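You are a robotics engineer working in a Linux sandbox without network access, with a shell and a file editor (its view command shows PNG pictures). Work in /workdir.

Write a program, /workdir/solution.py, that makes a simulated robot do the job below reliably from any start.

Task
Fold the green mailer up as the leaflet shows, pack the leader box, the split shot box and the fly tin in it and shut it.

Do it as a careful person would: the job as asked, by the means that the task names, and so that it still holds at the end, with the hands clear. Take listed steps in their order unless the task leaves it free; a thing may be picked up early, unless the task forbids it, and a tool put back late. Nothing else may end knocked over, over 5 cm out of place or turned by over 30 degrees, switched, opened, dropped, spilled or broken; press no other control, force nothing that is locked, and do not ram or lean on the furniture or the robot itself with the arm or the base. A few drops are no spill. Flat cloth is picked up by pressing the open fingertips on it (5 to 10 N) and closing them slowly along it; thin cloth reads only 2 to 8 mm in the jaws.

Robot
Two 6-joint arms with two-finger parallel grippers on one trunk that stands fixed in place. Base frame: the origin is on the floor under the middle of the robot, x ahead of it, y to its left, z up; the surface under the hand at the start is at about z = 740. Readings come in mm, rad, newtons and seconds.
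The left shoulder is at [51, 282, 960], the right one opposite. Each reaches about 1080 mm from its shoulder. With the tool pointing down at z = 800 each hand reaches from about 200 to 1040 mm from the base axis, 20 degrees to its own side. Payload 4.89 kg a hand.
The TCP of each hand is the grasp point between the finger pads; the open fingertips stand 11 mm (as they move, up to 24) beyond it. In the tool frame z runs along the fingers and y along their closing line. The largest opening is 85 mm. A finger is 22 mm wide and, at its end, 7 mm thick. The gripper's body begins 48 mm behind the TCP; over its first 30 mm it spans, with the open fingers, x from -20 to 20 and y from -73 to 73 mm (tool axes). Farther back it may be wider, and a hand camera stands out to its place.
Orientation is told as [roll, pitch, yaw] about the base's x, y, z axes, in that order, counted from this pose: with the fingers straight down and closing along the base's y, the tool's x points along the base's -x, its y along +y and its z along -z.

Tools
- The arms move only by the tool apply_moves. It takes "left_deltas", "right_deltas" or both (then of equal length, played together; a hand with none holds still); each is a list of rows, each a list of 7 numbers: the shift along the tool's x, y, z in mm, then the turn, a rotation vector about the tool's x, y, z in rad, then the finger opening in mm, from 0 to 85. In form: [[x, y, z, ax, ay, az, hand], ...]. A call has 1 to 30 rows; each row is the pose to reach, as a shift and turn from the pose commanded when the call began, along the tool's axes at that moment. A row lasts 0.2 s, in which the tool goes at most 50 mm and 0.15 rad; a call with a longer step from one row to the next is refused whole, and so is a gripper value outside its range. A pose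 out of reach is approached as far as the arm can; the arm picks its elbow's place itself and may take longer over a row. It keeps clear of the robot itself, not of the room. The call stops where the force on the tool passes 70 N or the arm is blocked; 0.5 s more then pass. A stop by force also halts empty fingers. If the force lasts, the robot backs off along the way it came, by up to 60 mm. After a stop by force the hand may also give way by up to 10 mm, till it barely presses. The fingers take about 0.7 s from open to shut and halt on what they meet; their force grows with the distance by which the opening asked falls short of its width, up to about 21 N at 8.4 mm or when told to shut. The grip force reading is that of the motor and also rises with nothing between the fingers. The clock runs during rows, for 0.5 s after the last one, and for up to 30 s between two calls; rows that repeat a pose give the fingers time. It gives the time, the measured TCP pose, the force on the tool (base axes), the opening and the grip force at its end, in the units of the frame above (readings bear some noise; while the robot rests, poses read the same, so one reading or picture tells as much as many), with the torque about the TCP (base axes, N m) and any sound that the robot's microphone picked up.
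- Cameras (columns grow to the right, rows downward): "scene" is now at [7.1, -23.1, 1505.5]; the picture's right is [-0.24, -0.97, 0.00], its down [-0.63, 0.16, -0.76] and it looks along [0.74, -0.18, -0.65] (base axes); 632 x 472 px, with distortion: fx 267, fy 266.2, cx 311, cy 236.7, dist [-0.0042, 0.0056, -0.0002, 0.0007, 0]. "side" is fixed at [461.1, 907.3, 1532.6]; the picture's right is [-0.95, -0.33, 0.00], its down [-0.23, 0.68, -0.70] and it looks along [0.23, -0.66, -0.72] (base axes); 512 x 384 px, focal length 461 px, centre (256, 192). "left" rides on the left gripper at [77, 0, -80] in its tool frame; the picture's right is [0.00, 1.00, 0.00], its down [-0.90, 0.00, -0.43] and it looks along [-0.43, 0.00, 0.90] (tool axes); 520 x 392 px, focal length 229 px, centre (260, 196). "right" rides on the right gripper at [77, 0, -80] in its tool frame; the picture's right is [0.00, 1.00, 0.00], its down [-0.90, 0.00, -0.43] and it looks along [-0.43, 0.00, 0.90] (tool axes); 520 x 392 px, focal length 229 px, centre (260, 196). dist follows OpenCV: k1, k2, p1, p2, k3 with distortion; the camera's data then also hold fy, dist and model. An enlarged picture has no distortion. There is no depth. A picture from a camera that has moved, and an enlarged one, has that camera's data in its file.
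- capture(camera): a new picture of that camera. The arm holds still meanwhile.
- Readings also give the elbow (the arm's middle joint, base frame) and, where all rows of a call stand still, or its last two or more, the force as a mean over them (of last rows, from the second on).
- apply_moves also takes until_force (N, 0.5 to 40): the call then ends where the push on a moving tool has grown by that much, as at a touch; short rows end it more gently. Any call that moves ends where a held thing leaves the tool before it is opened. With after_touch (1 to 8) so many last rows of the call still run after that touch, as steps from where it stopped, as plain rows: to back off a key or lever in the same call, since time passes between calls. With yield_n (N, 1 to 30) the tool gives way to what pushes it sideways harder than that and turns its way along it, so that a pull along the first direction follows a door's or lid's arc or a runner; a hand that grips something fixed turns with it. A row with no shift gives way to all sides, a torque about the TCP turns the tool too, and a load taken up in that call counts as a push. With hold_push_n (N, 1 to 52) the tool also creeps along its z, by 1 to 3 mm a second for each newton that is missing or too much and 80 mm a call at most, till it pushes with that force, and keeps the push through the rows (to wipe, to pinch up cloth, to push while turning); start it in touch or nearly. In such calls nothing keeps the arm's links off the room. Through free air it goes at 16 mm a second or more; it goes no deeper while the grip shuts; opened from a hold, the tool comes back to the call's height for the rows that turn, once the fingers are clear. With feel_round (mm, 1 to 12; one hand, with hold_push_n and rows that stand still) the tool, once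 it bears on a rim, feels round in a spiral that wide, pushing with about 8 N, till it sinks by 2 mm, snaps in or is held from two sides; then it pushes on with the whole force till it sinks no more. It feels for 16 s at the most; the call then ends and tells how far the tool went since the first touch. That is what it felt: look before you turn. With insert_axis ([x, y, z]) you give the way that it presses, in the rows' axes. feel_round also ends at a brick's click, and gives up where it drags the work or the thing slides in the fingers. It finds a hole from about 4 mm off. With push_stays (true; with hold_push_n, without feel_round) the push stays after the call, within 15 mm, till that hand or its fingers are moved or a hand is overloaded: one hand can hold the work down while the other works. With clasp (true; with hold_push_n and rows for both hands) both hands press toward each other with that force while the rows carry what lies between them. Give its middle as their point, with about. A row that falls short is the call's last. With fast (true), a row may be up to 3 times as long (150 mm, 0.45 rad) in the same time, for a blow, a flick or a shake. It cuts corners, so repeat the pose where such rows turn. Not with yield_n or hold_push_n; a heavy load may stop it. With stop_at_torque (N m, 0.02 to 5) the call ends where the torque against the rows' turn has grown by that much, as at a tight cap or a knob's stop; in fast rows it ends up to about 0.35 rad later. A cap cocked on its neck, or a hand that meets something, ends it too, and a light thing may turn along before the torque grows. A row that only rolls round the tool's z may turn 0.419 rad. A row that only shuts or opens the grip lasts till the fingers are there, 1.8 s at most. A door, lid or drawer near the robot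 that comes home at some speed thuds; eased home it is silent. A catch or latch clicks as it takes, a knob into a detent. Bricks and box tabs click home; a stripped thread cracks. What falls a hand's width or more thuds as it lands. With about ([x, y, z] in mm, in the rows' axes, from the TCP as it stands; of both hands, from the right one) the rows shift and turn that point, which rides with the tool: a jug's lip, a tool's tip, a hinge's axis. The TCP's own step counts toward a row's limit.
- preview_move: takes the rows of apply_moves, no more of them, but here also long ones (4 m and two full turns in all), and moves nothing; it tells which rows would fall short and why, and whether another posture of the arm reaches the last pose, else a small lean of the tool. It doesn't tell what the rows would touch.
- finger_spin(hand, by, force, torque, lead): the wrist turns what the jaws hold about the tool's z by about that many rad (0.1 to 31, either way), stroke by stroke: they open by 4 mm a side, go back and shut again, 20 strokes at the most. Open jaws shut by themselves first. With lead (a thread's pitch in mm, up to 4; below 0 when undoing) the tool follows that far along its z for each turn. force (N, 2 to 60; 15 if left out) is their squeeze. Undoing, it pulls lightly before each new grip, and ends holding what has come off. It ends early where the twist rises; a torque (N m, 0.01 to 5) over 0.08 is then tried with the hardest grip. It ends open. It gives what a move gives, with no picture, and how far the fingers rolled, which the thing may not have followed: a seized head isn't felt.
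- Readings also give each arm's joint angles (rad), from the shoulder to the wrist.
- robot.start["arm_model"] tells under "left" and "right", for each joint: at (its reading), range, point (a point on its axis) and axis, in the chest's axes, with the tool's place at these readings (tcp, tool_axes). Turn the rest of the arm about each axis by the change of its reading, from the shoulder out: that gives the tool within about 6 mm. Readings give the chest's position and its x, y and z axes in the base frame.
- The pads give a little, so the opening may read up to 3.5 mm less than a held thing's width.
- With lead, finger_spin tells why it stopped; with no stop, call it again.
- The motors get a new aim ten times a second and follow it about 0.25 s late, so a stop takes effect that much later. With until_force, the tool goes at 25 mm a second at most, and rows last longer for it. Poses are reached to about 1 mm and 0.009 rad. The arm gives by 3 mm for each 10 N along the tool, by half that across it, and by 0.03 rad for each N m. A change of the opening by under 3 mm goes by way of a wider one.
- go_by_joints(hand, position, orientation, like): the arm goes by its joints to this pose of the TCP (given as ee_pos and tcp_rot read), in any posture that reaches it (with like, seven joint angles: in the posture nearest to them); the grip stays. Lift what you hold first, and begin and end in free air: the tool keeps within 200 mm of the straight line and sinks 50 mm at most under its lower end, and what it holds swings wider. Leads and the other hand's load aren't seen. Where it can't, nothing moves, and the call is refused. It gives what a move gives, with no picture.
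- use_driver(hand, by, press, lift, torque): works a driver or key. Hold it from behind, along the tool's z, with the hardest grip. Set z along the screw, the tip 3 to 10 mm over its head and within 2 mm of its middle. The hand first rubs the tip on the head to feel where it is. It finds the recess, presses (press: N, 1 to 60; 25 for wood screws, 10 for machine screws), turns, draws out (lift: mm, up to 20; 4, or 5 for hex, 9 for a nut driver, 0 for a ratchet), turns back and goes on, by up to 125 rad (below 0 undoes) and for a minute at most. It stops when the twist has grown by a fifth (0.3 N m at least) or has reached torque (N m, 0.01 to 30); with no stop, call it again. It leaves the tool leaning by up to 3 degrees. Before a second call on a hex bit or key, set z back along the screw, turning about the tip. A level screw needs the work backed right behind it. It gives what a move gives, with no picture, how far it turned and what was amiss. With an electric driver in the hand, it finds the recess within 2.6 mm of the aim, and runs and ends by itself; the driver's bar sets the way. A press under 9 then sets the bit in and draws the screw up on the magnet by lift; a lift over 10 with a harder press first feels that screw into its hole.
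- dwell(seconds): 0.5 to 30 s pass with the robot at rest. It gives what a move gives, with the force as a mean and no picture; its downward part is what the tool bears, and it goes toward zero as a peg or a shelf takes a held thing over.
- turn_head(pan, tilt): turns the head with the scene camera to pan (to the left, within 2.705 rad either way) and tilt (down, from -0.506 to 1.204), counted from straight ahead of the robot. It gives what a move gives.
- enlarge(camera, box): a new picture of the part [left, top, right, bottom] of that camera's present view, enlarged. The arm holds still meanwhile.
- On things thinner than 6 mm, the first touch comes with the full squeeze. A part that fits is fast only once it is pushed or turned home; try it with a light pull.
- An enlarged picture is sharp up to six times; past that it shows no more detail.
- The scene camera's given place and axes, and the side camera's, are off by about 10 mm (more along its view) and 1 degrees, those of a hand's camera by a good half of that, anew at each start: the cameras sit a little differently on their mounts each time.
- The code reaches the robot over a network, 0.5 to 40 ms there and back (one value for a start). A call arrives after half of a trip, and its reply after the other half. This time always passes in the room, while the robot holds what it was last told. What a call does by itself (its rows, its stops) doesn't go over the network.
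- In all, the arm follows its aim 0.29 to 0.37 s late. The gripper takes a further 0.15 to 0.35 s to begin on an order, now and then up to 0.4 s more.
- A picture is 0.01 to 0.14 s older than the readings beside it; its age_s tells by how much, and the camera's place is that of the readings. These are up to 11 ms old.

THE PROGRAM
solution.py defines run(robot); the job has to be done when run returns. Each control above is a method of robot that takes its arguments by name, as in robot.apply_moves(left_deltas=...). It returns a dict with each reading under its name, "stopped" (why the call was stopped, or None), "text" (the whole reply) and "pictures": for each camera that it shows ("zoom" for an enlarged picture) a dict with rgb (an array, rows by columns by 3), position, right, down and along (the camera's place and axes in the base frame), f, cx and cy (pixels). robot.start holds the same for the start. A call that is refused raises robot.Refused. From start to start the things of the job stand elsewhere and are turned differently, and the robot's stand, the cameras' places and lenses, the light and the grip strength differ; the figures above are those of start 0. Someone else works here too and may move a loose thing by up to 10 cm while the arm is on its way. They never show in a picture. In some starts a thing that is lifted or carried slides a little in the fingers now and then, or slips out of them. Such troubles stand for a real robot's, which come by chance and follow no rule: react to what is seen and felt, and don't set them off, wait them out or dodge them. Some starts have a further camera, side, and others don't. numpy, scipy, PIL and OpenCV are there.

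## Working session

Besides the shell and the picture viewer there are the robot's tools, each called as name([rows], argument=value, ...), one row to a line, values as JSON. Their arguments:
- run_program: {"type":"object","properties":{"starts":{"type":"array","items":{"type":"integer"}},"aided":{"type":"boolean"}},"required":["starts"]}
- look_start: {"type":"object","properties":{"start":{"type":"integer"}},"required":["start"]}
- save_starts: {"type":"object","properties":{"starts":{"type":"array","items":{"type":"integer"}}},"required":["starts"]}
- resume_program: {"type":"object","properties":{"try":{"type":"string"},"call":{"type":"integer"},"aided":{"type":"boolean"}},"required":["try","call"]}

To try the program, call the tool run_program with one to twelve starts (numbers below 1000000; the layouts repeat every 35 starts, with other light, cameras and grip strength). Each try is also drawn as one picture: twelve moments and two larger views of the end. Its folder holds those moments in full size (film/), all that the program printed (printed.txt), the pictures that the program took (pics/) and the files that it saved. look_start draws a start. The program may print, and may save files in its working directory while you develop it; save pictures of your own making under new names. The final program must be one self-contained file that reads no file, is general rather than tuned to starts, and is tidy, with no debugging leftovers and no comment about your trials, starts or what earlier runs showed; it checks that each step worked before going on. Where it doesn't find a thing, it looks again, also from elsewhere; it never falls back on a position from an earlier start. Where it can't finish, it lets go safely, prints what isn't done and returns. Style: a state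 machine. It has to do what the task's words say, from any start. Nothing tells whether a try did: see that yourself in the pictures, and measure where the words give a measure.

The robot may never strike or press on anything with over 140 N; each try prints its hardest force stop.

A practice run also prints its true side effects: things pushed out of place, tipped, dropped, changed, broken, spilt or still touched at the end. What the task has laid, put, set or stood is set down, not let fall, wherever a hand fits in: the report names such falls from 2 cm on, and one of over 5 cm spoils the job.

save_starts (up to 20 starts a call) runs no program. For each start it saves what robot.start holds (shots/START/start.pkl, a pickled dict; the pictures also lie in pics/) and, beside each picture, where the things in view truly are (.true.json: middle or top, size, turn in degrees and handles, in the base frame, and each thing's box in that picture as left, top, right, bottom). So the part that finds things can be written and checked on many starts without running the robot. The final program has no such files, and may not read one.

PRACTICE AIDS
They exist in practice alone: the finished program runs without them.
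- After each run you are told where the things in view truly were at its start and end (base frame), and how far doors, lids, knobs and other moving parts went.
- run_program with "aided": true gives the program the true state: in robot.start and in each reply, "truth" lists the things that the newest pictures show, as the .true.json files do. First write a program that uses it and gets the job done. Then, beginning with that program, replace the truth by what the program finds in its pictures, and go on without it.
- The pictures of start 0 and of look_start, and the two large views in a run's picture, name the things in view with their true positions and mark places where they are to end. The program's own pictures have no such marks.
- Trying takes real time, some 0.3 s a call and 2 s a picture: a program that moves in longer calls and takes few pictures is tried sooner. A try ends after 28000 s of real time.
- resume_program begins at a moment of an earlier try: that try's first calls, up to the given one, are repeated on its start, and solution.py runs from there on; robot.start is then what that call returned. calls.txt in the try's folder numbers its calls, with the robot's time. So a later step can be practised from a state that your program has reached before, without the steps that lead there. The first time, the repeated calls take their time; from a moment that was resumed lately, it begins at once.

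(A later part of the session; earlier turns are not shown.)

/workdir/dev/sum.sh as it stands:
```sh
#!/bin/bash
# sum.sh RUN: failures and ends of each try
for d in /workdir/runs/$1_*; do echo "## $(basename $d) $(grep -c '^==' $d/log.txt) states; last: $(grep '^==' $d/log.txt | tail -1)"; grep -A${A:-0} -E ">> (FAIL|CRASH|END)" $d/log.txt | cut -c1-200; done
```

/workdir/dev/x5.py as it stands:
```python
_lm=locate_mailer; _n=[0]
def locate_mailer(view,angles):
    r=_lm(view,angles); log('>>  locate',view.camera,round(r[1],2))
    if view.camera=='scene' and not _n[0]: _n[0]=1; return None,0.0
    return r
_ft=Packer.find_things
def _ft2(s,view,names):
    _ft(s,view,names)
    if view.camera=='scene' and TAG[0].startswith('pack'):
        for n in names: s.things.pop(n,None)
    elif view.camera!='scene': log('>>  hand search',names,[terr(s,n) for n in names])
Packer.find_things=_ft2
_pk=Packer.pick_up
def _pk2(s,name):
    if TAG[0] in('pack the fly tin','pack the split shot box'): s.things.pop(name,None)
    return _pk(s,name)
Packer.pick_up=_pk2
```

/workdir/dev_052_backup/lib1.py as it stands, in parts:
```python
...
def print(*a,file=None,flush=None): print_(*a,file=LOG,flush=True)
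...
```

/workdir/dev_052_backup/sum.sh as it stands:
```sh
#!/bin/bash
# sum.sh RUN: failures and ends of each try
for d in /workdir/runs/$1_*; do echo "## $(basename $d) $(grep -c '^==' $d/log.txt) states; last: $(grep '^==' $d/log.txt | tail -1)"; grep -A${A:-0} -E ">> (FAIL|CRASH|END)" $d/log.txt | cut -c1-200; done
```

```bash
cd /workdir; dev/sum.sh 053; for d in runs/053_*; do echo $d; grep -E ">>  (locate|hand search)" $d/log.txt | cut -c5-100 | tr '\n' ';'; echo; done
```

```text
## 053_start140 31 states; last: == take the hands away call 404
>> END 904.6
## 053_start143 33 states; last: == take the hands away call 416
>> END 946.3
## 053_start147 31 states; last: == take the hands away call 406
>> END 915.3
## 053_start149 31 states; last: == take the hands away call 410
>> END 914.3
## 053_start152 31 states; last: == take the hands away call 403
>> END 928.8
## 053_start157 33 states; last: == take the hands away call 422
>> FAIL survey the table : the views of the blank do not agree
--
>> FAIL raise the left side : the edge of the left inner wall is not felt where it was seen
--
>> END 930.8
runs/053_start140
locate scene 0.94;locate right 0.9;locate left 0.95;locate scene 0.95;locate scene 0.95;locate scene 0.97;hand search ['fly tin'] [None];hand search ['fly tin'] [array([1.2, 0.8, 0. ])];hand search ['split shot box'] [array([ 1., -3.,  2.])];
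runs/053_start143
locate scene 0.92;locate right 0.7;locate right 0.91;locate scene 0.92;locate scene 0.92;locate scene 0.96;locate scene 0.95;hand search ['fly tin'] [None];hand search ['fly tin'] [array([-0.,  0.,  0.])];hand search ['split shot box'] [array([14.,  0.,  2.])];
runs/053_start147
locate scene 0.91;locate right 0.71;locate right 0.92;locate scene 0.94;locate scene 0.95;locate scene 0.96;hand search ['fly tin'] [None];hand search ['fly tin'] [array([ 1.8,  0.9, -0. ])];hand search ['split shot box'] [None];hand search ['split shot box'] [None];hand search ['split shot box'] [array([ 1.2, -0.7,  1. ])];
runs/053_start149
locate scene 0.91;locate right 0.56;locate left 0.54;locate right 0.86;locate right 0.93;locate scene 0.94;locate scene 0.94;locate scene 0.96;hand search ['fly tin'] [None];hand search ['fly tin'] [array([0. , 1.4, 0. ])];hand search ['split shot box'] [array([ 1.8,  0.8, -1. ])];
runs/053_start152
locate scene 0.94;locate right 0.87;locate left 0.82;locate scene 0.94;locate scene 0.92;locate scene 0.95;hand search ['fly tin'] [None];hand search ['fly tin'] [array([-0.6, -0.8,  0. ])];hand search ['split shot box'] [array([1., 1., 2.])];
runs/053_start157
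locate scene 0.92;locate right 0.68;locate left 0.9;locate scene 0.92;locate left 0.92;locate scene 0.94;locate scene 0.94;locate scene 0.95;hand search ['fly tin'] [None];hand search ['fly tin'] [array([ 0., -0., -0.])];hand search ['split shot box'] [array([0., 0., 0.])];
```

```bash
cd /workdir; grep -E "lea=|inside" runs/053_start143/log.txt | tail -8 | cut -c1-200; echo; grep -B16 -A22 ">> FAIL raise the left" runs/053_start157/log.txt | cut -c1-200; echo; grep -A16 "== raise the left side" runs/053_start152/log.txt | cut -c1-200
```

```text
 287 t665 R(248,-39,102.1)g51 | lea=(616,-246,847,2,17)
 288 t667 R(25,-7,102.3)g51 | lea=(23,-3,106,2,17)
 289 t669 R(46,-0,37.6)g51 | lea=(45,4,42,2,17)
 290 t671 R(46,-1,18.0)g51 | lea=(45,3,22,2,17)
 291 t672 R(47,-2,16.2)g58 | lea=(49,3,11,2,0)
>>  inside lea[47.  2.]
>>  inside lea[47.  2.] fly[-48.  19.]
>>  inside lea[48.  2.] fly[-51.  19.] spl[-1. -8.]

 177 t408 R(193,-2,29.0)g3 fR(-5,0,-0) | riw=37 rwt=5
 178 t412 R(95,-2,106.6)g3 fR(2,1,0) | rbe=90 riw=7 row=90 rwt=-2
 179 t414 | 
 180 t416 R(156,-2,88.2)g3 fR(2,-0,1) | rbe=87 riw=22 row=49 rwt=1
 181 t417 R(170,-2,129.3)g30 | 
 182 t418 L(-32,-0,15.0)g0 | 
 183 t422 L(-183,-71,242.0)g85 R(179,-70,242.3)g85 | row=47
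>>  saw 0.94 [641.  -0. -89.] [-0.  -0.3 -0.1] row=47 riw=23
== raise the left side call 186
 187 t426 L(-247,-20,11.8)g0 R(36,0,14.1)g0 | 
 188 t427 R(36,2,3.6)g0 fR(3,-5,27) | 
 189 t430 L(-237,-20,3.0)g0 fL(-0,-1,2) | 
 190 t431 L(-235,-20,2.9)g0 fL(-2,-1,3) | 
 191 t432 L(-231,-19,3.1)g0 fL(-1,-1,3) | 
 192 t434 L(-227,-19,3.1)g0 fL(-2,0,2) | 
 193 t435 L(-224,-20,3.0)g0 fL(-1,0,3) | 
>> FAIL raise the left side : the edge of the left inner wall is not felt where it was seen
 194 t439 L(-223,-20,240.1)g0 R(41,-5,240.7)g0 | 
 195 t442 L(-180,-70,240.0)g85 R(179,-71,241.8)g85 | 
>>  saw 0.96 [641.  -0. -89.] [-0.1 -0.1 -0. ]
== raise the left side call 198
 199 t446 L(-251,-22,9.3)g0 R(36,2,17.5)g0 | 
 200 t448 R(36,2,3.7)g0 fR(3,-7,25) | 
 201 t449 L(-240,-21,1.0)g0 fL(-5,-2,0) | 
 202 t450 L(-240,-21,1.1)g0 fL(-9,-1,0) | M=(642,0,-89,0)
 203 t453 L(-233,-21,31.1)g0 fL(-11,-0,3) | liw=15 lwt=14
 204 t456 L(-204,-22,57.9)g0 fL(-4,-1,7) | liw=58 lwt=9
 205 t458 L(-251,-21,26.4)g0 | liw=25 lwt=0
 206 t462 L(-247,-2,50.2)g30 | 
 207 t463 L(-203,-1,21.9)g30 | 
 208 t465 L(-193,-1,29.1)g4 fL(4,1,1) | liw=38 low=2 lwt=4
 209 t469 L(-94,-2,106.8)g4 fL(-4,2,1) | liw=8 low=90 lwt=-2
 210 t471 | 
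 211 t473 L(-157,-1,87.0)g3 fL(-4,1,4) | liw=24 low=48 lwt=0
 212 t475 L(-171,-3,129.6)g30 | 
 213 t476 R(35,2,14.3)g0 | 
 214 t479 L(-181,-71,240.4)g86 R(179,-72,241.2)g85 | 
>>  saw 0.93 [643.   1. -89.] [-0.1  0.  -0. ] low=47 liw=24
== crease the top of the right side call 217

== raise the left side call 177
 178 t431 L(-247,-22,8.1)g0 R(36,2,14.1)g0 | 
 179 t432 R(35,2,3.9)g0 fR(4,-4,27) | 
 180 t434 L(-240,-21,1.4)g0 fL(-5,-1,0) | 
 181 t435 L(-240,-22,1.4)g0 fL(-10,-1,-0) | 
 182 t438 L(-233,-21,31.3)g0 fL(-10,0,4) | liw=14 lwt=13
 183 t441 L(-202,-22,59.0)g0 fL(-4,-3,6) | liw=59 lwt=9
 184 t442 L(-253,-22,27.8)g0 | liw=26 lwt=0
 185 t447 L(-247,-2,49.8)g30 | 
 186 t449 L(-202,-1,21.7)g30 | 
 187 t451 L(-193,-1,28.9)g3 fL(6,0,0) | liw=38 low=2 lwt=4
 188 t455 L(-94,-1,106.7)g3 fL(-5,-1,2) | liw=8 low=90 lwt=-2
 189 t458 | lbe=91
 190 t459 L(-157,-1,87.2)g3 fL(0,4,1) | liw=23 low=48 lwt=0
 191 t462 L(-170,-2,129.0)g30 | 
 192 t463 R(35,4,13.2)g0 | 
 193 t466 L(-180,-72,240.1)g85 R(181,-69,239.2)g85 | 
```

```bash
cd /workdir; for d in runs/052_* runs/053_*; do echo -n "$(basename $d): "; awk '/^==/{st=$0; sub(/ call.*/,"",st)} /click/{printf "[%s] ", st}' $d/log.txt; grep -o "lid=[0-9]*" $d/log.txt | tail -2 | tr '\n' ' '; grep -c -iE "thud|crack" $d/log.txt; done; cat dev/p[0-9]_*.py > solution.py; python3 -c "import solution; print(len(solution.STATES))"; rm -rf __pycache__; grep -nE "open\(|pickle|truth|log\(\"|start [0-9]|run [0-9]" solution.py; grep -n "#" solution.py; wc solution.py
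```

```text
052_start109: [== lock the right side] [== lock the left side] lid=91 lid=91 0
052_start120: [== lock the right side] [== lock the left side] lid=91 lid=91 0
052_start128: [== lock the right side] [== lock the left side] lid=91 lid=91 0
052_start129: [== lock the right side] [== lock the left side] lid=91 lid=91 0
052_start130: [== lock the right side] [== lock the left side] lid=91 lid=91 0
052_start131: [== lock the right side] [== lock the left side] lid=91 lid=91 0
052_start132: [== lock the right side] [== lock the left side] lid=91 lid=91 0
052_start133: [== lock the right side] [== lock the left side] lid=91 lid=91 0
052_start134: [== lock the right side] [== lock the left side] lid=91 lid=92 0
052_start136: [== lock the right side] [== lock the left side] lid=91 lid=91 0
052_start138: [== lock the right side] [== lock the left side] lid=91 lid=91 0
052_start139: [== lock the right side] [== lock the left side] lid=91 lid=91 0
053_start140: [== lock the right side] [== lock the left side] lid=91 lid=91 0
053_start143: [== lock the right side] [== lock the left side] lid=91 lid=91 0
053_start147: [== lock the right side] [== lock the left side] lid=91 lid=95 0
053_start149: [== lock the right side] [== lock the left side] lid=91 lid=91 0
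053_start152: [== lock the right side] [== lock the left side] lid=91 lid=91 0
053_start157: [== lock the right side] [== lock the left side] lid=91 lid=91 0
26
27:# ---------------------------------------------------------------- geometry
77:# ---------------------------------------------------------------- the mailer
117:# Size, then how each thing is laid down: its middle, the side of the finger held higher, its height in the fingers.
134:# ---------------------------------------------------------------- the hands
257:            # A stop makes both hands go slack where they are, also one that was holding the work down.
294:# ---------------------------------------------------------------- pictures
439:# ---------------------------------------------------------------- seeing the mailer
626:# ---------------------------------------------------------------- seeing the things
679:# ---------------------------------------------------------------- room on the table
687:# Inner corners of the blank's outline, each with the outward directions of its two edges; opposite ones cage it.
833:# ---------------------------------------------------------------- moving and looking about the mailer
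977:# ---------------------------------------------------------------- folding
1220:            # Rising while the jaws close lifts the tab over the base, on which it would jam.
1227:        # Sliding down with a lighter squeeze strokes the tab into the mouth of its slot.
1342:# ---------------------------------------------------------------- making room and packing
1605:# ---------------------------------------------------------------- the state machine
1610:# Unless a state or its action names another, the one below follows it, and after a failure it is tried again.
 1662  9223 77928 solution.py
```

```bash
cd /workdir; tail -22 runs/053_start147/log.txt | cut -c1-200
```

```text
== shut the lid call 386
 387 t859 R(100,-16,72.9)g50 | 
 388 t861 R(99,-15,64.5)g52 fR(-1,-3,27) | 
 389 t864 L(-9,69,213.4)g47 | M=(698,-1,-88,0)
 390 t868 L(-10,62,155.0)g56 fL(0,-2,4) | T=111
 391 t875 L(-10,-22,75.2)g44 fL(0,-3,1) | T=109 lid=72 lwt=89
 392 t877 L(-10,-20,72.5)g47 fL(1,-2,5) | lid=74
 393 t879 L(-10,-32,77.5)g54 | T=100 lid=72
 394 t880 L(-10,-40,82.4)g68 fL(1,4,2) | lid=70
 395 t882 L(-10,-43,60.4)g67 fL(-1,1,4) | T=88 lid=91
 396 t895 | 
 397 t896 L(-10,-43,93.6)g66 | 
 398 t899 L(-180,-71,239.1)g85 | B=91
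 399 t900 R(99,-17,67.3)g50 |  stopped in row 4 (right hand): HELD
 400 t902 L(-180,-71,240.9)g85 R(100,-16,76.3)g50 | 
 401 t903 R(139,-36,105.7)g50 | 
 402 t909 | 
 403 t911 L(-180,-70,240.9)g85 R(179,-69,240.3)g85 | liw=90
>>  saw 0.92 [699.  -1. -88.] [-0.   0.9  0.2] B=90 lid=95 T=88
== take the hands away call 406
 407 t915 L(-348,-207,411.7)g85 R(331,-228,411.4)g85 | 
>> END 915.3
```

run_program(starts=[1001,2002,3003,4005,5007,6011,7013,8017,9019,10025,11030,12036])

```text
start 1001: the program ran to its end; ended at 913 s after 396 calls; force stops 0; side effects: none; picture: runs/054_start1001/film.png
truly, at the start (base frame, mm): green mailer middle [758.0, -212.0, 741.0], turned -65.0 degrees; leader box middle [578.0, -313.0, 748.0], turned 80.0 degrees; green mailer inside top [761.0, -210.0, 743.0], turned -65.0 degrees; split shot box middle [735.0, -455.0, 748.0], turned 26.0 degrees; fly tin middle [630.0, 77.0, 749.0], turned 23.0 degrees; green mailer left inner wall middle [675.0, -31.0, 741.0], turned to -0.0 degrees (shut 90.0, open 0.0); green mailer right front ear middle [733.0, -353.0, 741.0], turned to -0.0 degrees (shut 90.0, open 0.0); green mailer left wall top middle [689.0, -62.0, 741.0], turned to -0.0 degrees (shut 90.0, open 0.0); green mailer left outer wall middle [703.0, -94.0, 741.0], turned to -0.0 degrees (shut 90.0, open 0.0); green mailer left front ear middle [635.0, -139.0, 741.0], turned to -0.0 degrees (shut 90.0, open 0.0); green mailer front wall middle [683.0, -247.0, 741.0], turned to 0.0 degrees (shut 90.0, open 0.0); green mailer right outer wall middle [812.0, -330.0, 741.0], turned to -0.0 degrees (shut 90.0, open 0.0); green mailer right wall top middle [827.0, -362.0, 741.0], turned to -0.0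 degrees (shut 90.0, open 0.0); green mailer left back ear middle [783.0, -71.0, 741.0], turned to 0.0 degrees (shut 90.0, open 0.0); green mailer right inner wall middle [841.0, -393.0, 741.0], turned to -0.0 degrees (shut 90.0, open 0.0)
truly, at the end (base frame, mm): green mailer middle [657.0, 0.0, 741.0], turned -91.0 degrees; leader box middle [659.0, -48.0, 751.0], turned 179.0 degrees; green mailer inside top [661.0, 0.0, 743.0], turned -91.0 degrees; split shot box middle [648.0, 0.0, 751.0], turned -1.0 degrees; fly tin middle [678.0, 50.0, 752.0], turned 10.0 degrees
truly, parts that move: green mailer left inner wall turns from 90 (shut) to 0 (open) degrees: -0 at the start, -0.1 to 109.5 on the way, 89.9 at the end; green mailer right front ear turns from 90 (shut) to 0 (open) degrees: -0 at the start, -23.4 to 152.2 on the way, 89.7 at the end; green mailer left wall top turns from 90 (shut) to 0 (open) degrees: -0 at the start, -2.9 to 93.4 on the way, 89.4 at the end; green mailer left outer wall turns from 90 (shut) to 0 (open) degrees: -0 at the start, -0.1 to 91.7 on the way, 89.6 at the end; green mailer left front ear turns from 90 (shut) to 0 (open) degrees: -0 at the start, -23.4 to 154.6 on the way, 89.4 at the end; green mailer front wall turns from 90 (shut) to 0 (open) degrees: 0 at the start, 0 to 144.9 on the way, 84.7 at the end; green mailer right outer wall turns from 90 (shut) to 0 (open) degrees: -0 at the start, -0.1 to 90.5 on the way, 89.6 at the end; green mailer right wall top turns from 90 (shut) to 0 (open) degrees: -0 at the start, -3.4 to 96.8 on the way, 92 at the end
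The mailer is folded, packed and shut.

start 2002: the program ran to its end; ended at 888 s after 387 calls; force stops 0; side effects: none; picture: runs/054_start2002/film.png
truly, at the start (base frame, mm): green mailer middle [819.0, -82.0, 741.0], turned 146.0 degrees; leader box middle [708.0, -434.0, 748.0], turned -52.0 degrees; green mailer inside top [817.0, -86.0, 743.0], turned 146.0 degrees; split shot box middle [891.0, -367.0, 748.0], turned 75.0 degrees; fly tin middle [674.0, 174.0, 749.0], turned 63.0 degrees; green mailer right inner wall middle [655.0, 30.0, 741.0], turned to -0.0 degrees (shut 90.0, open 0.0); green mailer right wall top middle [683.0, 11.0, 741.0], turned to -0.0 degrees (shut 90.0, open 0.0); green mailer right front ear middle [768.0, 51.0, 741.0], turned to -0.0 degrees (shut 90.0, open 0.0); green mailer right outer wall middle [712.0, -9.0, 741.0], turned to -0.0 degrees (shut 90.0, open 0.0); green mailer tuck flap middle [683.0, -282.0, 741.0], turned to -0.0 degrees (shut 90.0, open 0.0); green mailer lid middle [727.0, -218.0, 741.0], turned to -0.0 degrees (shut 90.0, open 0.0); green mailer right back ear middle [676.0, -83.0, 741.0], turned to 0.0 degrees (shut 90.0, open 0.0); green mailer right lid wing middle [636.0, -156.0, 741.0], turned to 0.0 degrees (shut 90.0, open 0.0); green mailer left lid wing middle [818.0, -280.0, 741.0], turned to 0.0 degrees (shut 90.0, open 0.0); green mailer front wall middle [866.0, -14.0, 741.0], turned to 0.0 degrees (shut 90.0, open 0.0); green mailer back wall middle [773.0, -151.0, 741.0], turned to -0.0 degrees (shut 90.0, open 0.0)
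truly, at the end (base frame, mm): green mailer middle [706.0, 7.0, 741.0], turned -92.0 degrees; leader box middle [708.0, -42.0, 751.0], turned -2.0 degrees; green mailer inside top [710.0, 7.0, 743.0], turned -92.0 degrees; split shot box middle [698.0, 8.0, 751.0], turned 178.0 degrees; fly tin middle [725.0, 57.0, 752.0], turned 42.0 degrees
truly, parts that move: green mailer right inner wall turns from 90 (shut) to 0 (open) degrees: -0 at the start, -0.1 to 109.9 on the way, 86.9 at the end; green mailer right wall top turns from 90 (shut) to 0 (open) degrees: -0 at the start, -3 to 95.5 on the way, 92.4 at the end; green mailer right front ear turns from 90 (shut) to 0 (open) degrees: -0 at the start, -16.9 to 150.2 on the way, 89.4 at the end; green mailer right outer wall turns from 90 (shut) to 0 (open) degrees: -0 at the start, -0 to 90.4 on the way, 89.6 at the end; green mailer tuck flap turns from 90 (shut) to 0 (open) degrees: -0 at the start, -0.2 to 111.8 on the way, 88.1 at the end; green mailer lid turns from 90 (shut) to 0 (open) degrees: -0 at the start, -3.4 to 91.4 on the way, 91.3 at the end; green mailer right back ear turns from 90 (shut) to 0 (open) degrees: 0 at the start, -24.5 to 149.4 on the way, 89.5 at the end; green mailer right lid wing turns from 90 (shut) to 0 (open) degrees: 0 at the start, 0 to 160.9 on the way, 94.9 at the end
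The mailer is folded, packed and shut.

start 3003: the program ran to its end; ended at 851 s after 380 calls; force stops 0; side effects: none; picture: runs/054_start3003/film.png
truly, at the start (base frame, mm): green mailer middle [769.0, 71.0, 741.0], turned -170.0 degrees; leader box middle [676.0, -364.0, 748.0], turned -19.0 degrees; green mailer inside top [770.0, 67.0, 743.0], turned -170.0 degrees; split shot box middle [915.0, -307.0, 748.0], turned -163.0 degrees; fly tin middle [700.0, 383.0, 749.0], turned -41.0 degrees; green mailer right front ear middle [639.0, 131.0, 741.0], turned to -0.0 degrees (shut 90.0, open 0.0); green mailer right inner wall middle [573.0, 37.0, 741.0], turned to -0.0 degrees (shut 90.0, open 0.0); green mailer right wall top middle [607.0, 43.0, 741.0], turned to -0.0 degrees (shut 90.0, open 0.0); green mailer right outer wall middle [641.0, 49.0, 741.0], turned to -0.0 degrees (shut 90.0, open 0.0); green mailer tuck flap middle [811.0, -167.0, 741.0], turned to -0.0 degrees (shut 90.0, open 0.0); green mailer right lid wing middle [689.0, -110.0, 741.0], turned to 0.0 degrees (shut 90.0, open 0.0); green mailer front wall middle [755.0, 153.0, 741.0], turned to 0.0 degrees (shut 90.0, open 0.0); green mailer right back ear middle [668.0, -29.0, 741.0], turned to 0.0 degrees (shut 90.0, open 0.0); green mailer lid middle [798.0, -91.0, 741.0], turned to -0.0 degrees (shut 90.0, open 0.0); green mailer back wall middle [784.0, -11.0, 741.0], turned to -0.0 degrees (shut 90.0, open 0.0); green mailer left lid wing middle [906.0, -72.0, 741.0], turned to 0.0 degrees (shut 90.0, open 0.0)
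truly, at the end (base frame, mm): green mailer middle [655.0, 24.0, 741.0], turned -91.0 degrees; leader box middle [657.0, -25.0, 751.0], turned 0.0 degrees; green mailer inside top [659.0, 24.0, 743.0], turned -91.0 degrees; split shot box middle [647.0, 25.0, 751.0], turned 180.0 degrees; fly tin middle [676.0, 76.0, 752.0], turned -66.0 degrees
truly, parts that move: green mailer right front ear turns from 90 (shut) to 0 (open) degrees: -0 at the start, -24.2 to 154.8 on the way, 89.7 at the end; green mailer right inner wall turns from 90 (shut) to 0 (open) degrees: -0 at the start, -0.1 to 108.5 on the way, 87.4 at the end; green mailer right wall top turns from 90 (shut) to 0 (open) degrees: -0 at the start, -1.8 to 95.4 on the way, 92 at the end; green mailer right outer wall turns from 90 (shut) to 0 (open) degrees: -0 at the start, -0.1 to 90.6 on the way, 89.6 at the end; green mailer tuck flap turns from 90 (shut) to 0 (open) degrees: -0 at the start, -0.3 to 115.3 on the way, 88.1 at the end; green mailer right lid wing turns from 90 (shut) to 0 (open) degrees: 0 at the start, 0 to 158.3 on the way, 93.5 at the end; green mailer front wall turns from 90 (shut) to 0 (open) degrees: 0 at the start, 0 to 145.2 on the way, 84.3 at the end; green mailer right back ear turns from 90 (shut) to 0 (open) degrees: 0 at the start, -24.2 to 150 on the way, 89.5 at the end
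Could not pack the split shot box: the split shot box is not in the fingers.
The mailer is folded, packed and shut.

start 4005: the program ran to its end; ended at 868 s after 374 calls; force stops 0; side effects: none; picture: runs/054_start4005/film.png
truly, at the start (base frame, mm): green mailer middle [666.0, -58.0, 741.0], turned -102.0 degrees; leader box middle [815.0, -301.0, 748.0], turned 52.0 degrees; green mailer inside top [670.0, -59.0, 743.0], turned -102.0 degrees; split shot box middle [925.0, -334.0, 748.0], turned -27.0 degrees; fly tin middle [710.0, 382.0, 749.0], turned -134.0 degrees; green mailer left inner wall middle [706.0, 137.0, 741.0], turned to -0.0 degrees (shut 90.0, open 0.0); green mailer left wall top middle [699.0, 103.0, 741.0], turned to -0.0 degrees (shut 90.0, open 0.0); green mailer left front ear middle [610.0, 73.0, 741.0], turned to -0.0 degrees (shut 90.0, open 0.0); green mailer left outer wall middle [692.0, 69.0, 741.0], turned to -0.0 degrees (shut 90.0, open 0.0); green mailer left back ear middle [769.0, 41.0, 741.0], turned to 0.0 degrees (shut 90.0, open 0.0); green mailer right inner wall middle [626.0, -253.0, 741.0], turned to -0.0 degrees (shut 90.0, open 0.0); green mailer right wall top middle [633.0, -220.0, 741.0], turned to -0.0 degrees (shut 90.0, open 0.0); green mailer front wall middle [585.0, -42.0, 741.0], turned to 0.0 degrees (shut 90.0, open 0.0); green mailer right outer wall middle [640.0, -186.0, 741.0], turned to -0.0 degrees (shut 90.0, open 0.0); green mailer right back ear middle [722.0, -190.0, 741.0], turned to 0.0 degrees (shut 90.0, open 0.0); green mailer left lid wing middle [849.0, 17.0, 741.0], turned to 0.0 degrees (shut 90.0, open 0.0)
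truly, at the end (base frame, mm): green mailer middle [695.0, 2.0, 741.0], turned -89.0 degrees; leader box middle [700.0, -46.0, 751.0], turned 1.0 degrees; green mailer inside top [699.0, 2.0, 743.0], turned -89.0 degrees; split shot box middle [686.0, 2.0, 751.0], turned 0.0 degrees; fly tin middle [712.0, 53.0, 752.0], turned -153.0 degrees
truly, parts that move: green mailer left inner wall turns from 90 (shut) to 0 (open) degrees: -0 at the start, -0.2 to 109 on the way, 88.6 at the end; green mailer left wall top turns from 90 (shut) to 0 (open) degrees: -0 at the start, -3 to 93.7 on the way, 90.7 at the end; green mailer left front ear turns from 90 (shut) to 0 (open) degrees: -0 at the start, -21.9 to 151.7 on the way, 89.4 at the end; green mailer left outer wall turns from 90 (shut) to 0 (open) degrees: -0 at the start, -0.1 to 91.1 on the way, 89.6 at the end; green mailer left back ear turns from 90 (shut) to 0 (open) degrees: 0 at the start, -10.2 to 151.9 on the way, 89.4 at the end; green mailer right inner wall turns from 90 (shut) to 0 (open) degrees: -0 at the start, -0.2 to 108.1 on the way, 87.1 at the end; green mailer right wall top turns from 90 (shut) to 0 (open) degrees: -0 at the start, -2.5 to 94.3 on the way, 92.3 at the end; green mailer front wall turns from 90 (shut) to 0 (open) degrees: 0 at the start, 0 to 144.3 on the way, 84.4 at the end
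The mailer is folded, packed and shut.

start 5007: the program ran to its end; ended at 63 s after 43 calls; force stops 0; side effects: none; picture: runs/054_start5007/film.png
truly, at the start (base frame, mm): green mailer middle [805.0, -32.0, 741.0], turned 80.0 degrees; leader box middle [713.0, -408.0, 748.0], turned -128.0 degrees; green mailer inside top [801.0, -32.0, 743.0], turned 80.0 degrees; split shot box middle [834.0, -323.0, 748.0], turned 2.0 degrees; fly tin middle [583.0, 183.0, 749.0], turned 17.0 degrees; green mailer right lid wing middle [662.0, 104.0, 741.0], turned to 0.0 degrees (shut 90.0, open 0.0); green mailer tuck flap middle [566.0, 9.0, 741.0], turned to -0.0 degrees (shut 90.0, open 0.0); green mailer right back ear middle [744.0, 97.0, 741.0], turned to 0.0 degrees (shut 90.0, open 0.0); green mailer lid middle [642.0, -4.0, 741.0], turned to -0.0 degrees (shut 90.0, open 0.0); green mailer back wall middle [723.0, -18.0, 741.0], turned to -0.0 degrees (shut 90.0, open 0.0); green mailer left inner wall middle [770.0, -228.0, 741.0], turned to -0.0 degrees (shut 90.0, open 0.0); green mailer left wall top middle [776.0, -195.0, 741.0], turned to -0.0 degrees (shut 90.0, open 0.0); green mailer left back ear middle [704.0, -134.0, 741.0], turned to 0.0 degrees (shut 90.0, open 0.0); green mailer right outer wall middle [827.0, 96.0, 741.0], turned to -0.0 degrees (shut 90.0, open 0.0); green mailer right wall top middle [833.0, 130.0, 741.0], turned to -0.0 degrees (shut 90.0, open 0.0); green mailer left lid wing middle [624.0, -113.0, 741.0], turned to 0.0 degrees (shut 90.0, open 0.0)
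truly, at the end (base frame, mm): green mailer middle [805.0, -32.0, 741.0], turned 80.0 degrees; leader box middle [713.0, -408.0, 748.0], turned -128.0 degrees; green mailer inside top [801.0, -32.0, 743.0], turned 80.0 degrees; split shot box middle [834.0, -323.0, 748.0], turned 2.0 degrees; fly tin middle [583.0, 183.0, 749.0], turned 17.0 degrees
truly, parts that move: green mailer right lid wing turns from 90 (shut) to 0 (open) degrees: 0 at the start, 0 to 0 on the way, 0 at the end; green mailer tuck flap turns from 90 (shut) to 0 (open) degrees: -0 at the start, -0 to -0 on the way, -0 at the end; green mailer right back ear turns from 90 (shut) to 0 (open) degrees: 0 at the start, 0 to 0 on the way, 0 at the end; green mailer lid turns from 90 (shut) to 0 (open) degrees: -0 at the start, -0 to -0 on the way, -0 at the end; green mailer back wall turns from 90 (shut) to 0 (open) degrees: -0 at the start, -0 to -0 on the way, -0 at the end; green mailer left inner wall turns from 90 (shut) to 0 (open) degrees: -0 at the start, -0 to -0 on the way, -0 at the end; green mailer left wall top turns from 90 (shut) to 0 (open) degrees: -0 at the start, -0 to -0 on the way, -0 at the end; green mailer left back ear turns from 90 (shut) to 0 (open) degrees: 0 at the start, 0 to 0 on the way, 0 at the end
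Could not survey the table: the views of the blank do not agree.
Could not survey the table: the views of the blank do not agree.
Could not survey the table: the views of the blank do not agree.
Could not survey the table: the views of the blank do not agree.
Could not survey the table: the views of the blank do not agree.
Could not survey the table: the views of the blank do not agree.
Not done: survey the table, and the steps after it. Not packed: leader box, fly tin, split shot box.

start 6011: the program ran to its end; ended at 899 s after 394 calls; force stops 0; side effects: none; picture: runs/054_start6011/film.png
truly, at the start (base frame, mm): green mailer middle [623.0, 82.0, 741.0], turned -70.0 degrees; leader box middle [591.0, -262.0, 748.0], turned 134.0 degrees; green mailer inside top [627.0, 83.0, 743.0], turned -70.0 degrees; split shot box middle [777.0, -183.0, 748.0], turned 29.0 degrees; fly tin middle [564.0, 366.0, 749.0], turned -126.0 degrees; green mailer left wall top middle [566.0, 236.0, 741.0], turned to -0.0 degrees (shut 90.0, open 0.0); green mailer left outer wall middle [578.0, 204.0, 741.0], turned to -0.0 degrees (shut 90.0, open 0.0); green mailer left inner wall middle [554.0, 268.0, 741.0], turned to -0.0 degrees (shut 90.0, open 0.0); green mailer left back ear middle [659.0, 220.0, 741.0], turned to 0.0 degrees (shut 90.0, open 0.0); green mailer left front ear middle [506.0, 164.0, 741.0], turned to -0.0 degrees (shut 90.0, open 0.0); green mailer right inner wall middle [692.0, -105.0, 741.0], turned to -0.0 degrees (shut 90.0, open 0.0); green mailer left lid wing middle [739.0, 242.0, 741.0], turned to 0.0 degrees (shut 90.0, open 0.0); green mailer right wall top middle [680.0, -73.0, 741.0], turned to -0.0 degrees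 (shut 90.0, open 0.0); green mailer back wall middle [701.0, 111.0, 741.0], turned to -0.0 degrees (shut 90.0, open 0.0); green mailer front wall middle [545.0, 53.0, 741.0], turned to 0.0 degrees (shut 90.0, open 0.0); green mailer right front ear middle [587.0, -57.0, 741.0], turned to -0.0 degrees (shut 90.0, open 0.0)
truly, at the end (base frame, mm): green mailer middle [654.0, 24.0, 741.0], turned -89.0 degrees; leader box middle [659.0, -22.0, 751.0], turned -178.0 degrees; green mailer inside top [658.0, 24.0, 743.0], turned -89.0 degrees; split shot box middle [648.0, 24.0, 751.0], turned 2.0 degrees; fly tin middle [672.0, 76.0, 752.0], turned -146.0 degrees
truly, parts that move: green mailer left wall top turns from 90 (shut) to 0 (open) degrees: -0 at the start, -3 to 93.9 on the way, 89.2 at the end; green mailer left outer wall turns from 90 (shut) to 0 (open) degrees: -0 at the start, -0.1 to 91.4 on the way, 89.6 at the end; green mailer left inner wall turns from 90 (shut) to 0 (open) degrees: -0 at the start, -0.1 to 108.9 on the way, 90.1 at the end; green mailer left back ear turns from 90 (shut) to 0 (open) degrees: 0 at the start, -11.6 to 151.4 on the way, 89.5 at the end; green mailer left front ear turns from 90 (shut) to 0 (open) degrees: -0 at the start, -22.8 to 154.3 on the way, 89.4 at the end; green mailer right inner wall turns from 90 (shut) to 0 (open) degrees: -0 at the start, -0.1 to 108.8 on the way, 87 at the end; green mailer left lid wing turns from 90 (shut) to 0 (open) degrees: 0 at the start, -1.5 to 154.3 on the way, 90.9 at the end; green mailer right wall top turns from 90 (shut) to 0 (open) degrees: -0 at the start, -2.4 to 97.4 on the way, 92.3 at the end
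The mailer is folded, packed and shut.

start 7013: the program ran to its end; ended at 848 s after 374 calls; force stops 0; side effects: none; picture: runs/054_start7013/film.png
truly, at the start (base frame, mm): green mailer middle [684.0, -109.0, 741.0], turned -145.0 degrees; leader box middle [544.0, -482.0, 748.0], turned -9.0 degrees; green mailer inside top [687.0, -113.0, 743.0], turned -145.0 degrees; split shot box middle [786.0, -548.0, 748.0], turned 166.0 degrees; fly tin middle [535.0, 153.0, 749.0], turned -132.0 degrees; green mailer front wall middle [637.0, -42.0, 741.0], turned to 0.0 degrees (shut 90.0, open 0.0); green mailer right front ear middle [541.0, -111.0, 741.0], turned to -0.0 degrees (shut 90.0, open 0.0); green mailer left front ear middle [733.0, 25.0, 741.0], turned to -0.0 degrees (shut 90.0, open 0.0); green mailer right outer wall middle [578.0, -184.0, 741.0], turned to -0.0 degrees (shut 90.0, open 0.0); green mailer left outer wall middle [791.0, -35.0, 741.0], turned to -0.0 degrees (shut 90.0, open 0.0); green mailer right lid wing middle [689.0, -307.0, 741.0], turned to 0.0 degrees (shut 90.0, open 0.0); green mailer right wall top middle [550.0, -205.0, 741.0], turned to -0.0 degrees (shut 90.0, open 0.0); green mailer left wall top middle [819.0, -14.0, 741.0], turned to -0.0 degrees (shut 90.0, open 0.0); green mailer right inner wall middle [522.0, -224.0, 741.0], turned to -0.0 degrees (shut 90.0, open 0.0); green mailer right back ear middle [635.0, -244.0, 741.0], turned to 0.0 degrees (shut 90.0, open 0.0); green mailer back wall middle [732.0, -177.0, 741.0], turned to -0.0 degrees (shut 90.0, open 0.0)
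truly, at the end (base frame, mm): green mailer middle [598.0, -55.0, 741.0], turned -89.0 degrees; leader box middle [602.0, -103.0, 751.0], turned 2.0 degrees; green mailer inside top [602.0, -55.0, 743.0], turned -89.0 degrees; split shot box middle [592.0, -54.0, 751.0], turned 180.0 degrees; fly tin middle [617.0, -5.0, 752.0], turned -152.0 degrees; green mailer right wall top middle [601.0, -150.0, 804.0], turned to 92.3 degrees (shut 90.0, open 0.0); green mailer right front ear middle [569.0, -151.0, 774.0], turned to 89.4 degrees (shut 90.0, open 0.0); green mailer right outer wall middle [601.0, -153.0, 773.0], turned to 89.6 degrees (shut 90.0, open 0.0); green mailer right lid wing middle [602.0, -140.0, 779.0], turned to 94.3 degrees (shut 90.0, open 0.0); green mailer right inner wall middle [601.0, -146.0, 774.0], turned to 87.1 degrees (shut 90.0, open 0.0)
truly, parts that move: green mailer front wall turns from 90 (shut) to 0 (open) degrees: 0 at the start, 0 to 145.1 on the way, 84.5 at the end; green mailer right front ear turns from 90 (shut) to 0 (open) degrees: -0 at the start, -24 to 151.3 on the way, 89.4 at the end; green mailer left front ear turns from 90 (shut) to 0 (open) degrees: -0 at the start, -24 to 152.6 on the way, 89.4 at the end; green mailer right outer wall turns from 90 (shut) to 0 (open) degrees: -0 at the start, -0.1 to 90.5 on the way, 89.6 at the end; green mailer left outer wall turns from 90 (shut) to 0 (open) degrees: -0 at the start, -0.1 to 91.8 on the way, 89.6 at the end; green mailer right lid wing turns from 90 (shut) to 0 (open) degrees: 0 at the start, 0 to 159.1 on the way, 94.3 at the end; green mailer right wall top turns from 90 (shut) to 0 (open) degrees: -0 at the start, -2.2 to 95.9 on the way, 92.3 at the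 end; green mailer left wall top turns from 90 (shut) to 0 (open) degrees: -0 at the start, -3.5 to 93.3 on the way, 88.5 at the end
The mailer is folded, packed and shut.

start 8017: the program ran to its end; ended at 914 s after 386 calls; force stops 0; side effects: none; picture: runs/054_start8017/film.png
truly, at the start (base frame, mm): green mailer middle [805.0, -32.0, 741.0], turned 80.0 degrees; leader box middle [713.0, -408.0, 748.0], turned -128.0 degrees; green mailer inside top [801.0, -32.0, 743.0], turned 80.0 degrees; split shot box middle [834.0, -323.0, 748.0], turned 2.0 degrees; fly tin middle [583.0, 183.0, 749.0], turned 17.0 degrees; green mailer tuck flap middle [566.0, 9.0, 741.0], turned to -0.0 degrees (shut 90.0, open 0.0); green mailer right lid wing middle [662.0, 104.0, 741.0], turned to 0.0 degrees (shut 90.0, open 0.0); green mailer lid middle [642.0, -4.0, 741.0], turned to -0.0 degrees (shut 90.0, open 0.0); green mailer right back ear middle [744.0, 97.0, 741.0], turned to 0.0 degrees (shut 90.0, open 0.0); green mailer back wall middle [723.0, -18.0, 741.0], turned to -0.0 degrees (shut 90.0, open 0.0); green mailer left lid wing middle [624.0, -113.0, 741.0], turned to 0.0 degrees (shut 90.0, open 0.0); green mailer left inner wall middle [770.0, -228.0, 741.0], turned to -0.0 degrees (shut 90.0, open 0.0); green mailer left back ear middle [704.0, -134.0, 741.0], turned to 0.0 degrees (shut 90.0, open 0.0); green mailer left wall top middle [776.0, -195.0, 741.0], turned to -0.0 degrees (shut 90.0, open 0.0); green mailer right outer wall middle [827.0, 96.0, 741.0], turned to -0.0 degrees (shut 90.0, open 0.0); green mailer right wall top middle [833.0, 130.0, 741.0], turned to -0.0 degrees (shut 90.0, open 0.0)
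truly, at the end (base frame, mm): green mailer middle [648.0, 5.0, 741.0], turned -88.0 degrees; leader box middle [653.0, -44.0, 751.0], turned 2.0 degrees; green mailer inside top [652.0, 5.0, 743.0], turned -88.0 degrees; split shot box middle [640.0, 5.0, 751.0], turned 2.0 degrees; fly tin middle [664.0, 56.0, 752.0], turned -2.0 degrees
truly, parts that move: green mailer tuck flap turns from 90 (shut) to 0 (open) degrees: -0 at the start, -0 to 113.6 on the way, 88.1 at the end; green mailer right lid wing turns from 90 (shut) to 0 (open) degrees: 0 at the start, 0 to 161.1 on the way, 94.3 at the end; green mailer lid turns from 90 (shut) to 0 (open) degrees: -0 at the start, -3 to 91.4 on the way, 91.4 at the end; green mailer right back ear turns from 90 (shut) to 0 (open) degrees: 0 at the start, -24.2 to 149.3 on the way, 89.5 at the end; green mailer back wall turns from 90 (shut) to 0 (open) degrees: -0 at the start, -0 to 147 on the way, 91.2 at the end; green mailer left lid wing turns from 90 (shut) to 0 (open) degrees: 0 at the start, -1.5 to 163.8 on the way, 96.6 at the end; green mailer left inner wall turns from 90 (shut) to 0 (open) degrees: -0 at the start, -0.2 to 106.5 on the way, 87.7 at the end; green mailer left back ear turns from 90 (shut) to 0 (open) degrees: 0 at the start, -11.8 to 152.3 on the way, 89.5 at the end
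The mailer is folded, packed and shut.

start 9019: the program ran to its end; ended at 916 s after 400 calls; force stops 3, the hardest at 70 N; side effects: none; picture: runs/054_start9019/film.png
truly, at the start (base frame, mm): green mailer middle [544.0, 1.0, 741.0], turned -82.0 degrees; leader box middle [688.0, -179.0, 748.0], turned 113.0 degrees; green mailer inside top [548.0, 1.0, 743.0], turned -82.0 degrees; split shot box middle [504.0, -317.0, 748.0], turned 64.0 degrees; fly tin middle [630.0, 387.0, 749.0], turned -95.0 degrees; green mailer left wall top middle [522.0, 164.0, 741.0], turned to -0.0 degrees (shut 90.0, open 0.0); green mailer left inner wall middle [517.0, 198.0, 741.0], turned to -0.0 degrees (shut 90.0, open 0.0); green mailer left back ear middle [609.0, 128.0, 741.0], turned to 0.0 degrees (shut 90.0, open 0.0); green mailer left outer wall middle [526.0, 129.0, 741.0], turned to -0.0 degrees (shut 90.0, open 0.0); green mailer left lid wing middle [692.0, 132.0, 741.0], turned to 0.0 degrees (shut 90.0, open 0.0); green mailer left front ear middle [447.0, 106.0, 741.0], turned to -0.0 degrees (shut 90.0, open 0.0); green mailer right inner wall middle [572.0, -196.0, 741.0], turned to -0.0 degrees (shut 90.0, open 0.0); green mailer right wall top middle [567.0, -163.0, 741.0], turned to -0.0 degrees (shut 90.0, open 0.0); green mailer right back ear middle [641.0, -105.0, 741.0], turned to 0.0 degrees (shut 90.0, open 0.0); green mailer back wall middle [627.0, 12.0, 741.0], turned to -0.0 degrees (shut 90.0, open 0.0); green mailer right outer wall middle [562.0, -128.0, 741.0], turned to -0.0 degrees (shut 90.0, open 0.0)
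truly, at the end (base frame, mm): green mailer middle [572.0, 18.0, 741.0], turned -85.0 degrees; leader box middle [578.0, -29.0, 751.0], turned -175.0 degrees; green mailer inside top [576.0, 19.0, 743.0], turned -85.0 degrees; split shot box middle [564.0, 18.0, 751.0], turned 5.0 degrees; fly tin middle [588.0, 71.0, 752.0], turned -113.0 degrees; green mailer left wall top middle [565.0, 113.0, 804.0], turned to 90.9 degrees (shut 90.0, open 0.0)
truly, parts that move: green mailer left wall top turns from 90 (shut) to 0 (open) degrees: -0 at the start, -3.1 to 93.5 on the way, 90.9 at the end; green mailer left inner wall turns from 90 (shut) to 0 (open) degrees: -0 at the start, -0.2 to 108.6 on the way, 88.5 at the end; green mailer left back ear turns from 90 (shut) to 0 (open) degrees: 0 at the start, -10.3 to 152.2 on the way, 89.5 at the end; green mailer left outer wall turns from 90 (shut) to 0 (open) degrees: -0 at the start, -0.1 to 91.5 on the way, 89.6 at the end; green mailer left lid wing turns from 90 (shut) to 0 (open) degrees: 0 at the start, -1.3 to 164 on the way, 93.8 at the end; green mailer left front ear turns from 90 (shut) to 0 (open) degrees: -0 at the start, -26.5 to 150.6 on the way, 89.4 at the end; green mailer right inner wall turns from 90 (shut) to 0 (open) degrees: -0 at the start, -0.2 to 109.4 on the way, 87.6 at the end; green mailer right wall top turns from 90 (shut) to 0 (open) degrees: -0 at the start, -2.6 to 95.6 on the way, 91.7 at the end
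Could not slide the blank into place: a hand was held up on its way.
Could not slide the blank into place: a hand was held up on its way.
Could not slide the blank into place: a hand was held up on its way.
The mailer is folded, packed and shut.

start 10025: the program ran to its end; ended at 894 s after 401 calls; force stops 2, the hardest at 70 N; side effects: none; picture: runs/054_start10025/film.png
truly, at the start (base frame, mm): green mailer middle [666.0, -58.0, 741.0], turned -102.0 degrees; leader box middle [815.0, -300.0, 748.0], turned 52.0 degrees; green mailer inside top [670.0, -59.0, 743.0], turned -102.0 degrees; split shot box middle [925.0, -334.0, 748.0], turned -27.0 degrees; fly tin middle [710.0, 382.0, 749.0], turned -134.0 degrees; green mailer right inner wall middle [626.0, -253.0, 741.0], turned to -0.0 degrees (shut 90.0, open 0.0); green mailer right wall top middle [633.0, -220.0, 741.0], turned to -0.0 degrees (shut 90.0, open 0.0); green mailer left front ear middle [609.0, 73.0, 741.0], turned to -0.0 degrees (shut 90.0, open 0.0); green mailer right outer wall middle [640.0, -185.0, 741.0], turned to -0.0 degrees (shut 90.0, open 0.0); green mailer right front ear middle [562.0, -157.0, 741.0], turned to -0.0 degrees (shut 90.0, open 0.0); green mailer left outer wall middle [692.0, 69.0, 741.0], turned to -0.0 degrees (shut 90.0, open 0.0); green mailer left wall top middle [699.0, 103.0, 741.0], turned to -0.0 degrees (shut 90.0, open 0.0); green mailer right back ear middle [722.0, -190.0, 741.0], turned to 0.0 degrees (shut 90.0, open 0.0); green mailer left inner wall middle [706.0, 137.0, 741.0], turned to -0.0 degrees (shut 90.0, open 0.0); green mailer front wall middle [585.0, -42.0, 741.0], turned to 0.0 degrees (shut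 90.0, open 0.0); green mailer right lid wing middle [805.0, -199.0, 741.0], turned to 0.0 degrees (shut 90.0, open 0.0)
truly, at the end (base frame, mm): green mailer middle [707.0, 7.0, 741.0], turned -92.0 degrees; leader box middle [710.0, -41.0, 751.0], turned -1.0 degrees; green mailer inside top [711.0, 7.0, 743.0], turned -92.0 degrees; split shot box middle [700.0, 7.0, 751.0], turned 0.0 degrees; fly tin middle [721.0, 61.0, 752.0], turned -155.0 degrees
truly, parts that move: green mailer right inner wall turns from 90 (shut) to 0 (open) degrees: -0 at the start, -0.1 to 109.4 on the way, 87.5 at the end; green mailer right wall top turns from 90 (shut) to 0 (open) degrees: -0 at the start, -2.2 to 96.3 on the way, 91.8 at the end; green mailer left front ear turns from 90 (shut) to 0 (open) degrees: -0 at the start, -20.9 to 150.5 on the way, 89.4 at the end; green mailer right outer wall turns from 90 (shut) to 0 (open) degrees: -0 at the start, -0.1 to 90.5 on the way, 89.6 at the end; green mailer right front ear turns from 90 (shut) to 0 (open) degrees: -0 at the start, -20.9 to 153.4 on the way, 89.7 at the end; green mailer left outer wall turns from 90 (shut) to 0 (open) degrees: -0 at the start, -0.1 to 90.8 on the way, 89.6 at the end; green mailer left wall top turns from 90 (shut) to 0 (open) degrees: -0 at the start, -0.8 to 93.4 on the way, 90.6 at the end; green mailer right back ear turns from 90 (shut) to 0 (open) degrees: 0 at the start, -23.1 to 149.2 on the way, 89.5 at the end
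Could not raise the front wall: the front wall stays at 6 degrees.
The mailer is folded, packed and shut.

start 11030: the program ran to its end; ended at 858 s after 376 calls; force stops 0; side effects: none; picture: runs/054_start11030/film.png
truly, at the start (base frame, mm): green mailer middle [765.0, -19.0, 741.0], turned -124.0 degrees; leader box middle [616.0, -345.0, 748.0], turned -46.0 degrees; green mailer inside top [768.0, -21.0, 743.0], turned -124.0 degrees; split shot box middle [894.0, -396.0, 748.0], turned 38.0 degrees; fly tin middle [668.0, 283.0, 749.0], turned -165.0 degrees; green mailer left front ear middle [764.0, 124.0, 741.0], turned to -0.0 degrees (shut 90.0, open 0.0); green mailer left inner wall middle [877.0, 146.0, 741.0], turned to -0.0 degrees (shut 90.0, open 0.0); green mailer left wall top middle [858.0, 118.0, 741.0], turned to -0.0 degrees (shut 90.0, open 0.0); green mailer left outer wall middle [838.0, 89.0, 741.0], turned to -0.0 degrees (shut 90.0, open 0.0); green mailer front wall middle [697.0, 28.0, 741.0], turned to 0.0 degrees (shut 90.0, open 0.0); green mailer right inner wall middle [653.0, -183.0, 741.0], turned to -0.0 degrees (shut 90.0, open 0.0); green mailer right wall top middle [673.0, -155.0, 741.0], turned to -0.0 degrees (shut 90.0, open 0.0); green mailer left back ear middle [899.0, 33.0, 741.0], turned to 0.0 degrees (shut 90.0, open 0.0); mailer leaflet middle [1077.0, 336.0, 873.0], turned -89.0 degrees; green mailer right outer wall middle [692.0, -126.0, 741.0], turned to -0.0 degrees (shut 90.0, open 0.0); green mailer right back ear middle [767.0, -162.0, 741.0], turned to 0.0 degrees (shut 90.0, open 0.0)
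truly, at the end (base frame, mm): green mailer middle [648.0, -5.0, 741.0], turned -86.0 degrees; leader box middle [656.0, -54.0, 751.0], turned 5.0 degrees; green mailer inside top [652.0, -5.0, 743.0], turned -86.0 degrees; split shot box middle [641.0, -6.0, 751.0], turned 5.0 degrees; fly tin middle [664.0, 47.0, 752.0], turned 157.0 degrees
truly, parts that move: green mailer left front ear turns from 90 (shut) to 0 (open) degrees: -0 at the start, -23.9 to 154 on the way, 89.4 at the end; green mailer left inner wall turns from 90 (shut) to 0 (open) degrees: -0 at the start, -0.3 to 110 on the way, 88.7 at the end; green mailer left wall top turns from 90 (shut) to 0 (open) degrees: -0 at the start, -3.1 to 94.9 on the way, 90.6 at the end; green mailer left outer wall turns from 90 (shut) to 0 (open) degrees: -0 at the start, -0.1 to 90.4 on the way, 89.6 at the end; green mailer front wall turns from 90 (shut) to 0 (open) degrees: 0 at the start, 0 to 145.1 on the way, 84.3 at the end; green mailer right inner wall turns from 90 (shut) to 0 (open) degrees: -0 at the start, -0.2 to 110.4 on the way, 87.9 at the end; green mailer right wall top turns from 90 (shut) to 0 (open) degrees: -0 at the start, -3.3 to 95.1 on the way, 91.5 at the end; green mailer left back ear turns from 90 (shut) to 0 (open) degrees: 0 at the start, -10.8 to 150.9 on the way, 89.5 at the end
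The mailer is folded, packed and shut.

start 12036: the program ran to its end; ended at 875 s after 374 calls; force stops 0; side effects: none; picture: runs/054_start12036/film.png
truly, at the start (base frame, mm): green mailer middle [668.0, -9.0, 741.0], turned -121.0 degrees; leader box middle [682.0, -274.0, 748.0], turned -162.0 degrees; green mailer inside top [671.0, -11.0, 743.0], turned -121.0 degrees; split shot box middle [839.0, -326.0, 748.0], turned 90.0 degrees; fly tin middle [711.0, 365.0, 749.0], turned 36.0 degrees; green mailer left front ear middle [657.0, 134.0, 741.0], turned to -0.0 degrees (shut 90.0, open 0.0); green mailer right inner wall middle [566.0, -180.0, 741.0], turned to -0.0 degrees (shut 90.0, open 0.0); green mailer left inner wall middle [769.0, 163.0, 741.0], turned to -0.0 degrees (shut 90.0, open 0.0); green mailer left wall top middle [751.0, 133.0, 741.0], turned to -0.0 degrees (shut 90.0, open 0.0); green mailer right wall top middle [584.0, -150.0, 741.0], turned to -0.0 degrees (shut 90.0, open 0.0); green mailer left outer wall middle [734.0, 103.0, 741.0], turned to -0.0 degrees (shut 90.0, open 0.0); green mailer right outer wall middle [601.0, -120.0, 741.0], turned to -0.0 degrees (shut 90.0, open 0.0); green mailer front wall middle [596.0, 34.0, 741.0], turned to 0.0 degrees (shut 90.0, open 0.0); green mailer right back ear middle [678.0, -151.0, 741.0], turned to 0.0 degrees (shut 90.0, open 0.0); green mailer right front ear middle [537.0, -68.0, 741.0], turned to -0.0 degrees (shut 90.0, open 0.0); green mailer right lid wing middle [753.0, -187.0, 741.0], turned to 0.0 degrees (shut 90.0, open 0.0)
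truly, at the end (base frame, mm): green mailer middle [643.0, 24.0, 741.0], turned -88.0 degrees; leader box middle [649.0, -24.0, 751.0], turned -177.0 degrees; green mailer inside top [647.0, 24.0, 743.0], turned -88.0 degrees; split shot box middle [635.0, 23.0, 751.0], turned -178.0 degrees; fly tin middle [660.0, 74.0, 752.0], turned 17.0 degrees
truly, parts that move: green mailer left front ear turns from 90 (shut) to 0 (open) degrees: -0 at the start, -22.6 to 153.1 on the way, 89.4 at the end; green mailer right inner wall turns from 90 (shut) to 0 (open) degrees: -0 at the start, -0.2 to 105.8 on the way, 87.2 at the end; green mailer left inner wall turns from 90 (shut) to 0 (open) degrees: -0 at the start, -0.1 to 103.3 on the way, 89 at the end; green mailer left wall top turns from 90 (shut) to 0 (open) degrees: -0 at the start, -2.1 to 94 on the way, 90.4 at the end; green mailer right wall top turns from 90 (shut) to 0 (open) degrees: -0 at the start, -3.2 to 95.7 on the way, 92.1 at the end; green mailer left outer wall turns from 90 (shut) to 0 (open) degrees: -0 at the start, -0 to 91.3 on the way, 89.6 at the end; green mailer right outer wall turns from 90 (shut) to 0 (open) degrees: -0 at the start, -0.1 to 90.8 on the way, 89.6 at the end; green mailer front wall turns from 90 (shut) to 0 (open) degrees: 0 at the start, 0 to 144.6 on the way, 84.3 at the end
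The mailer is folded, packed and shut.
```

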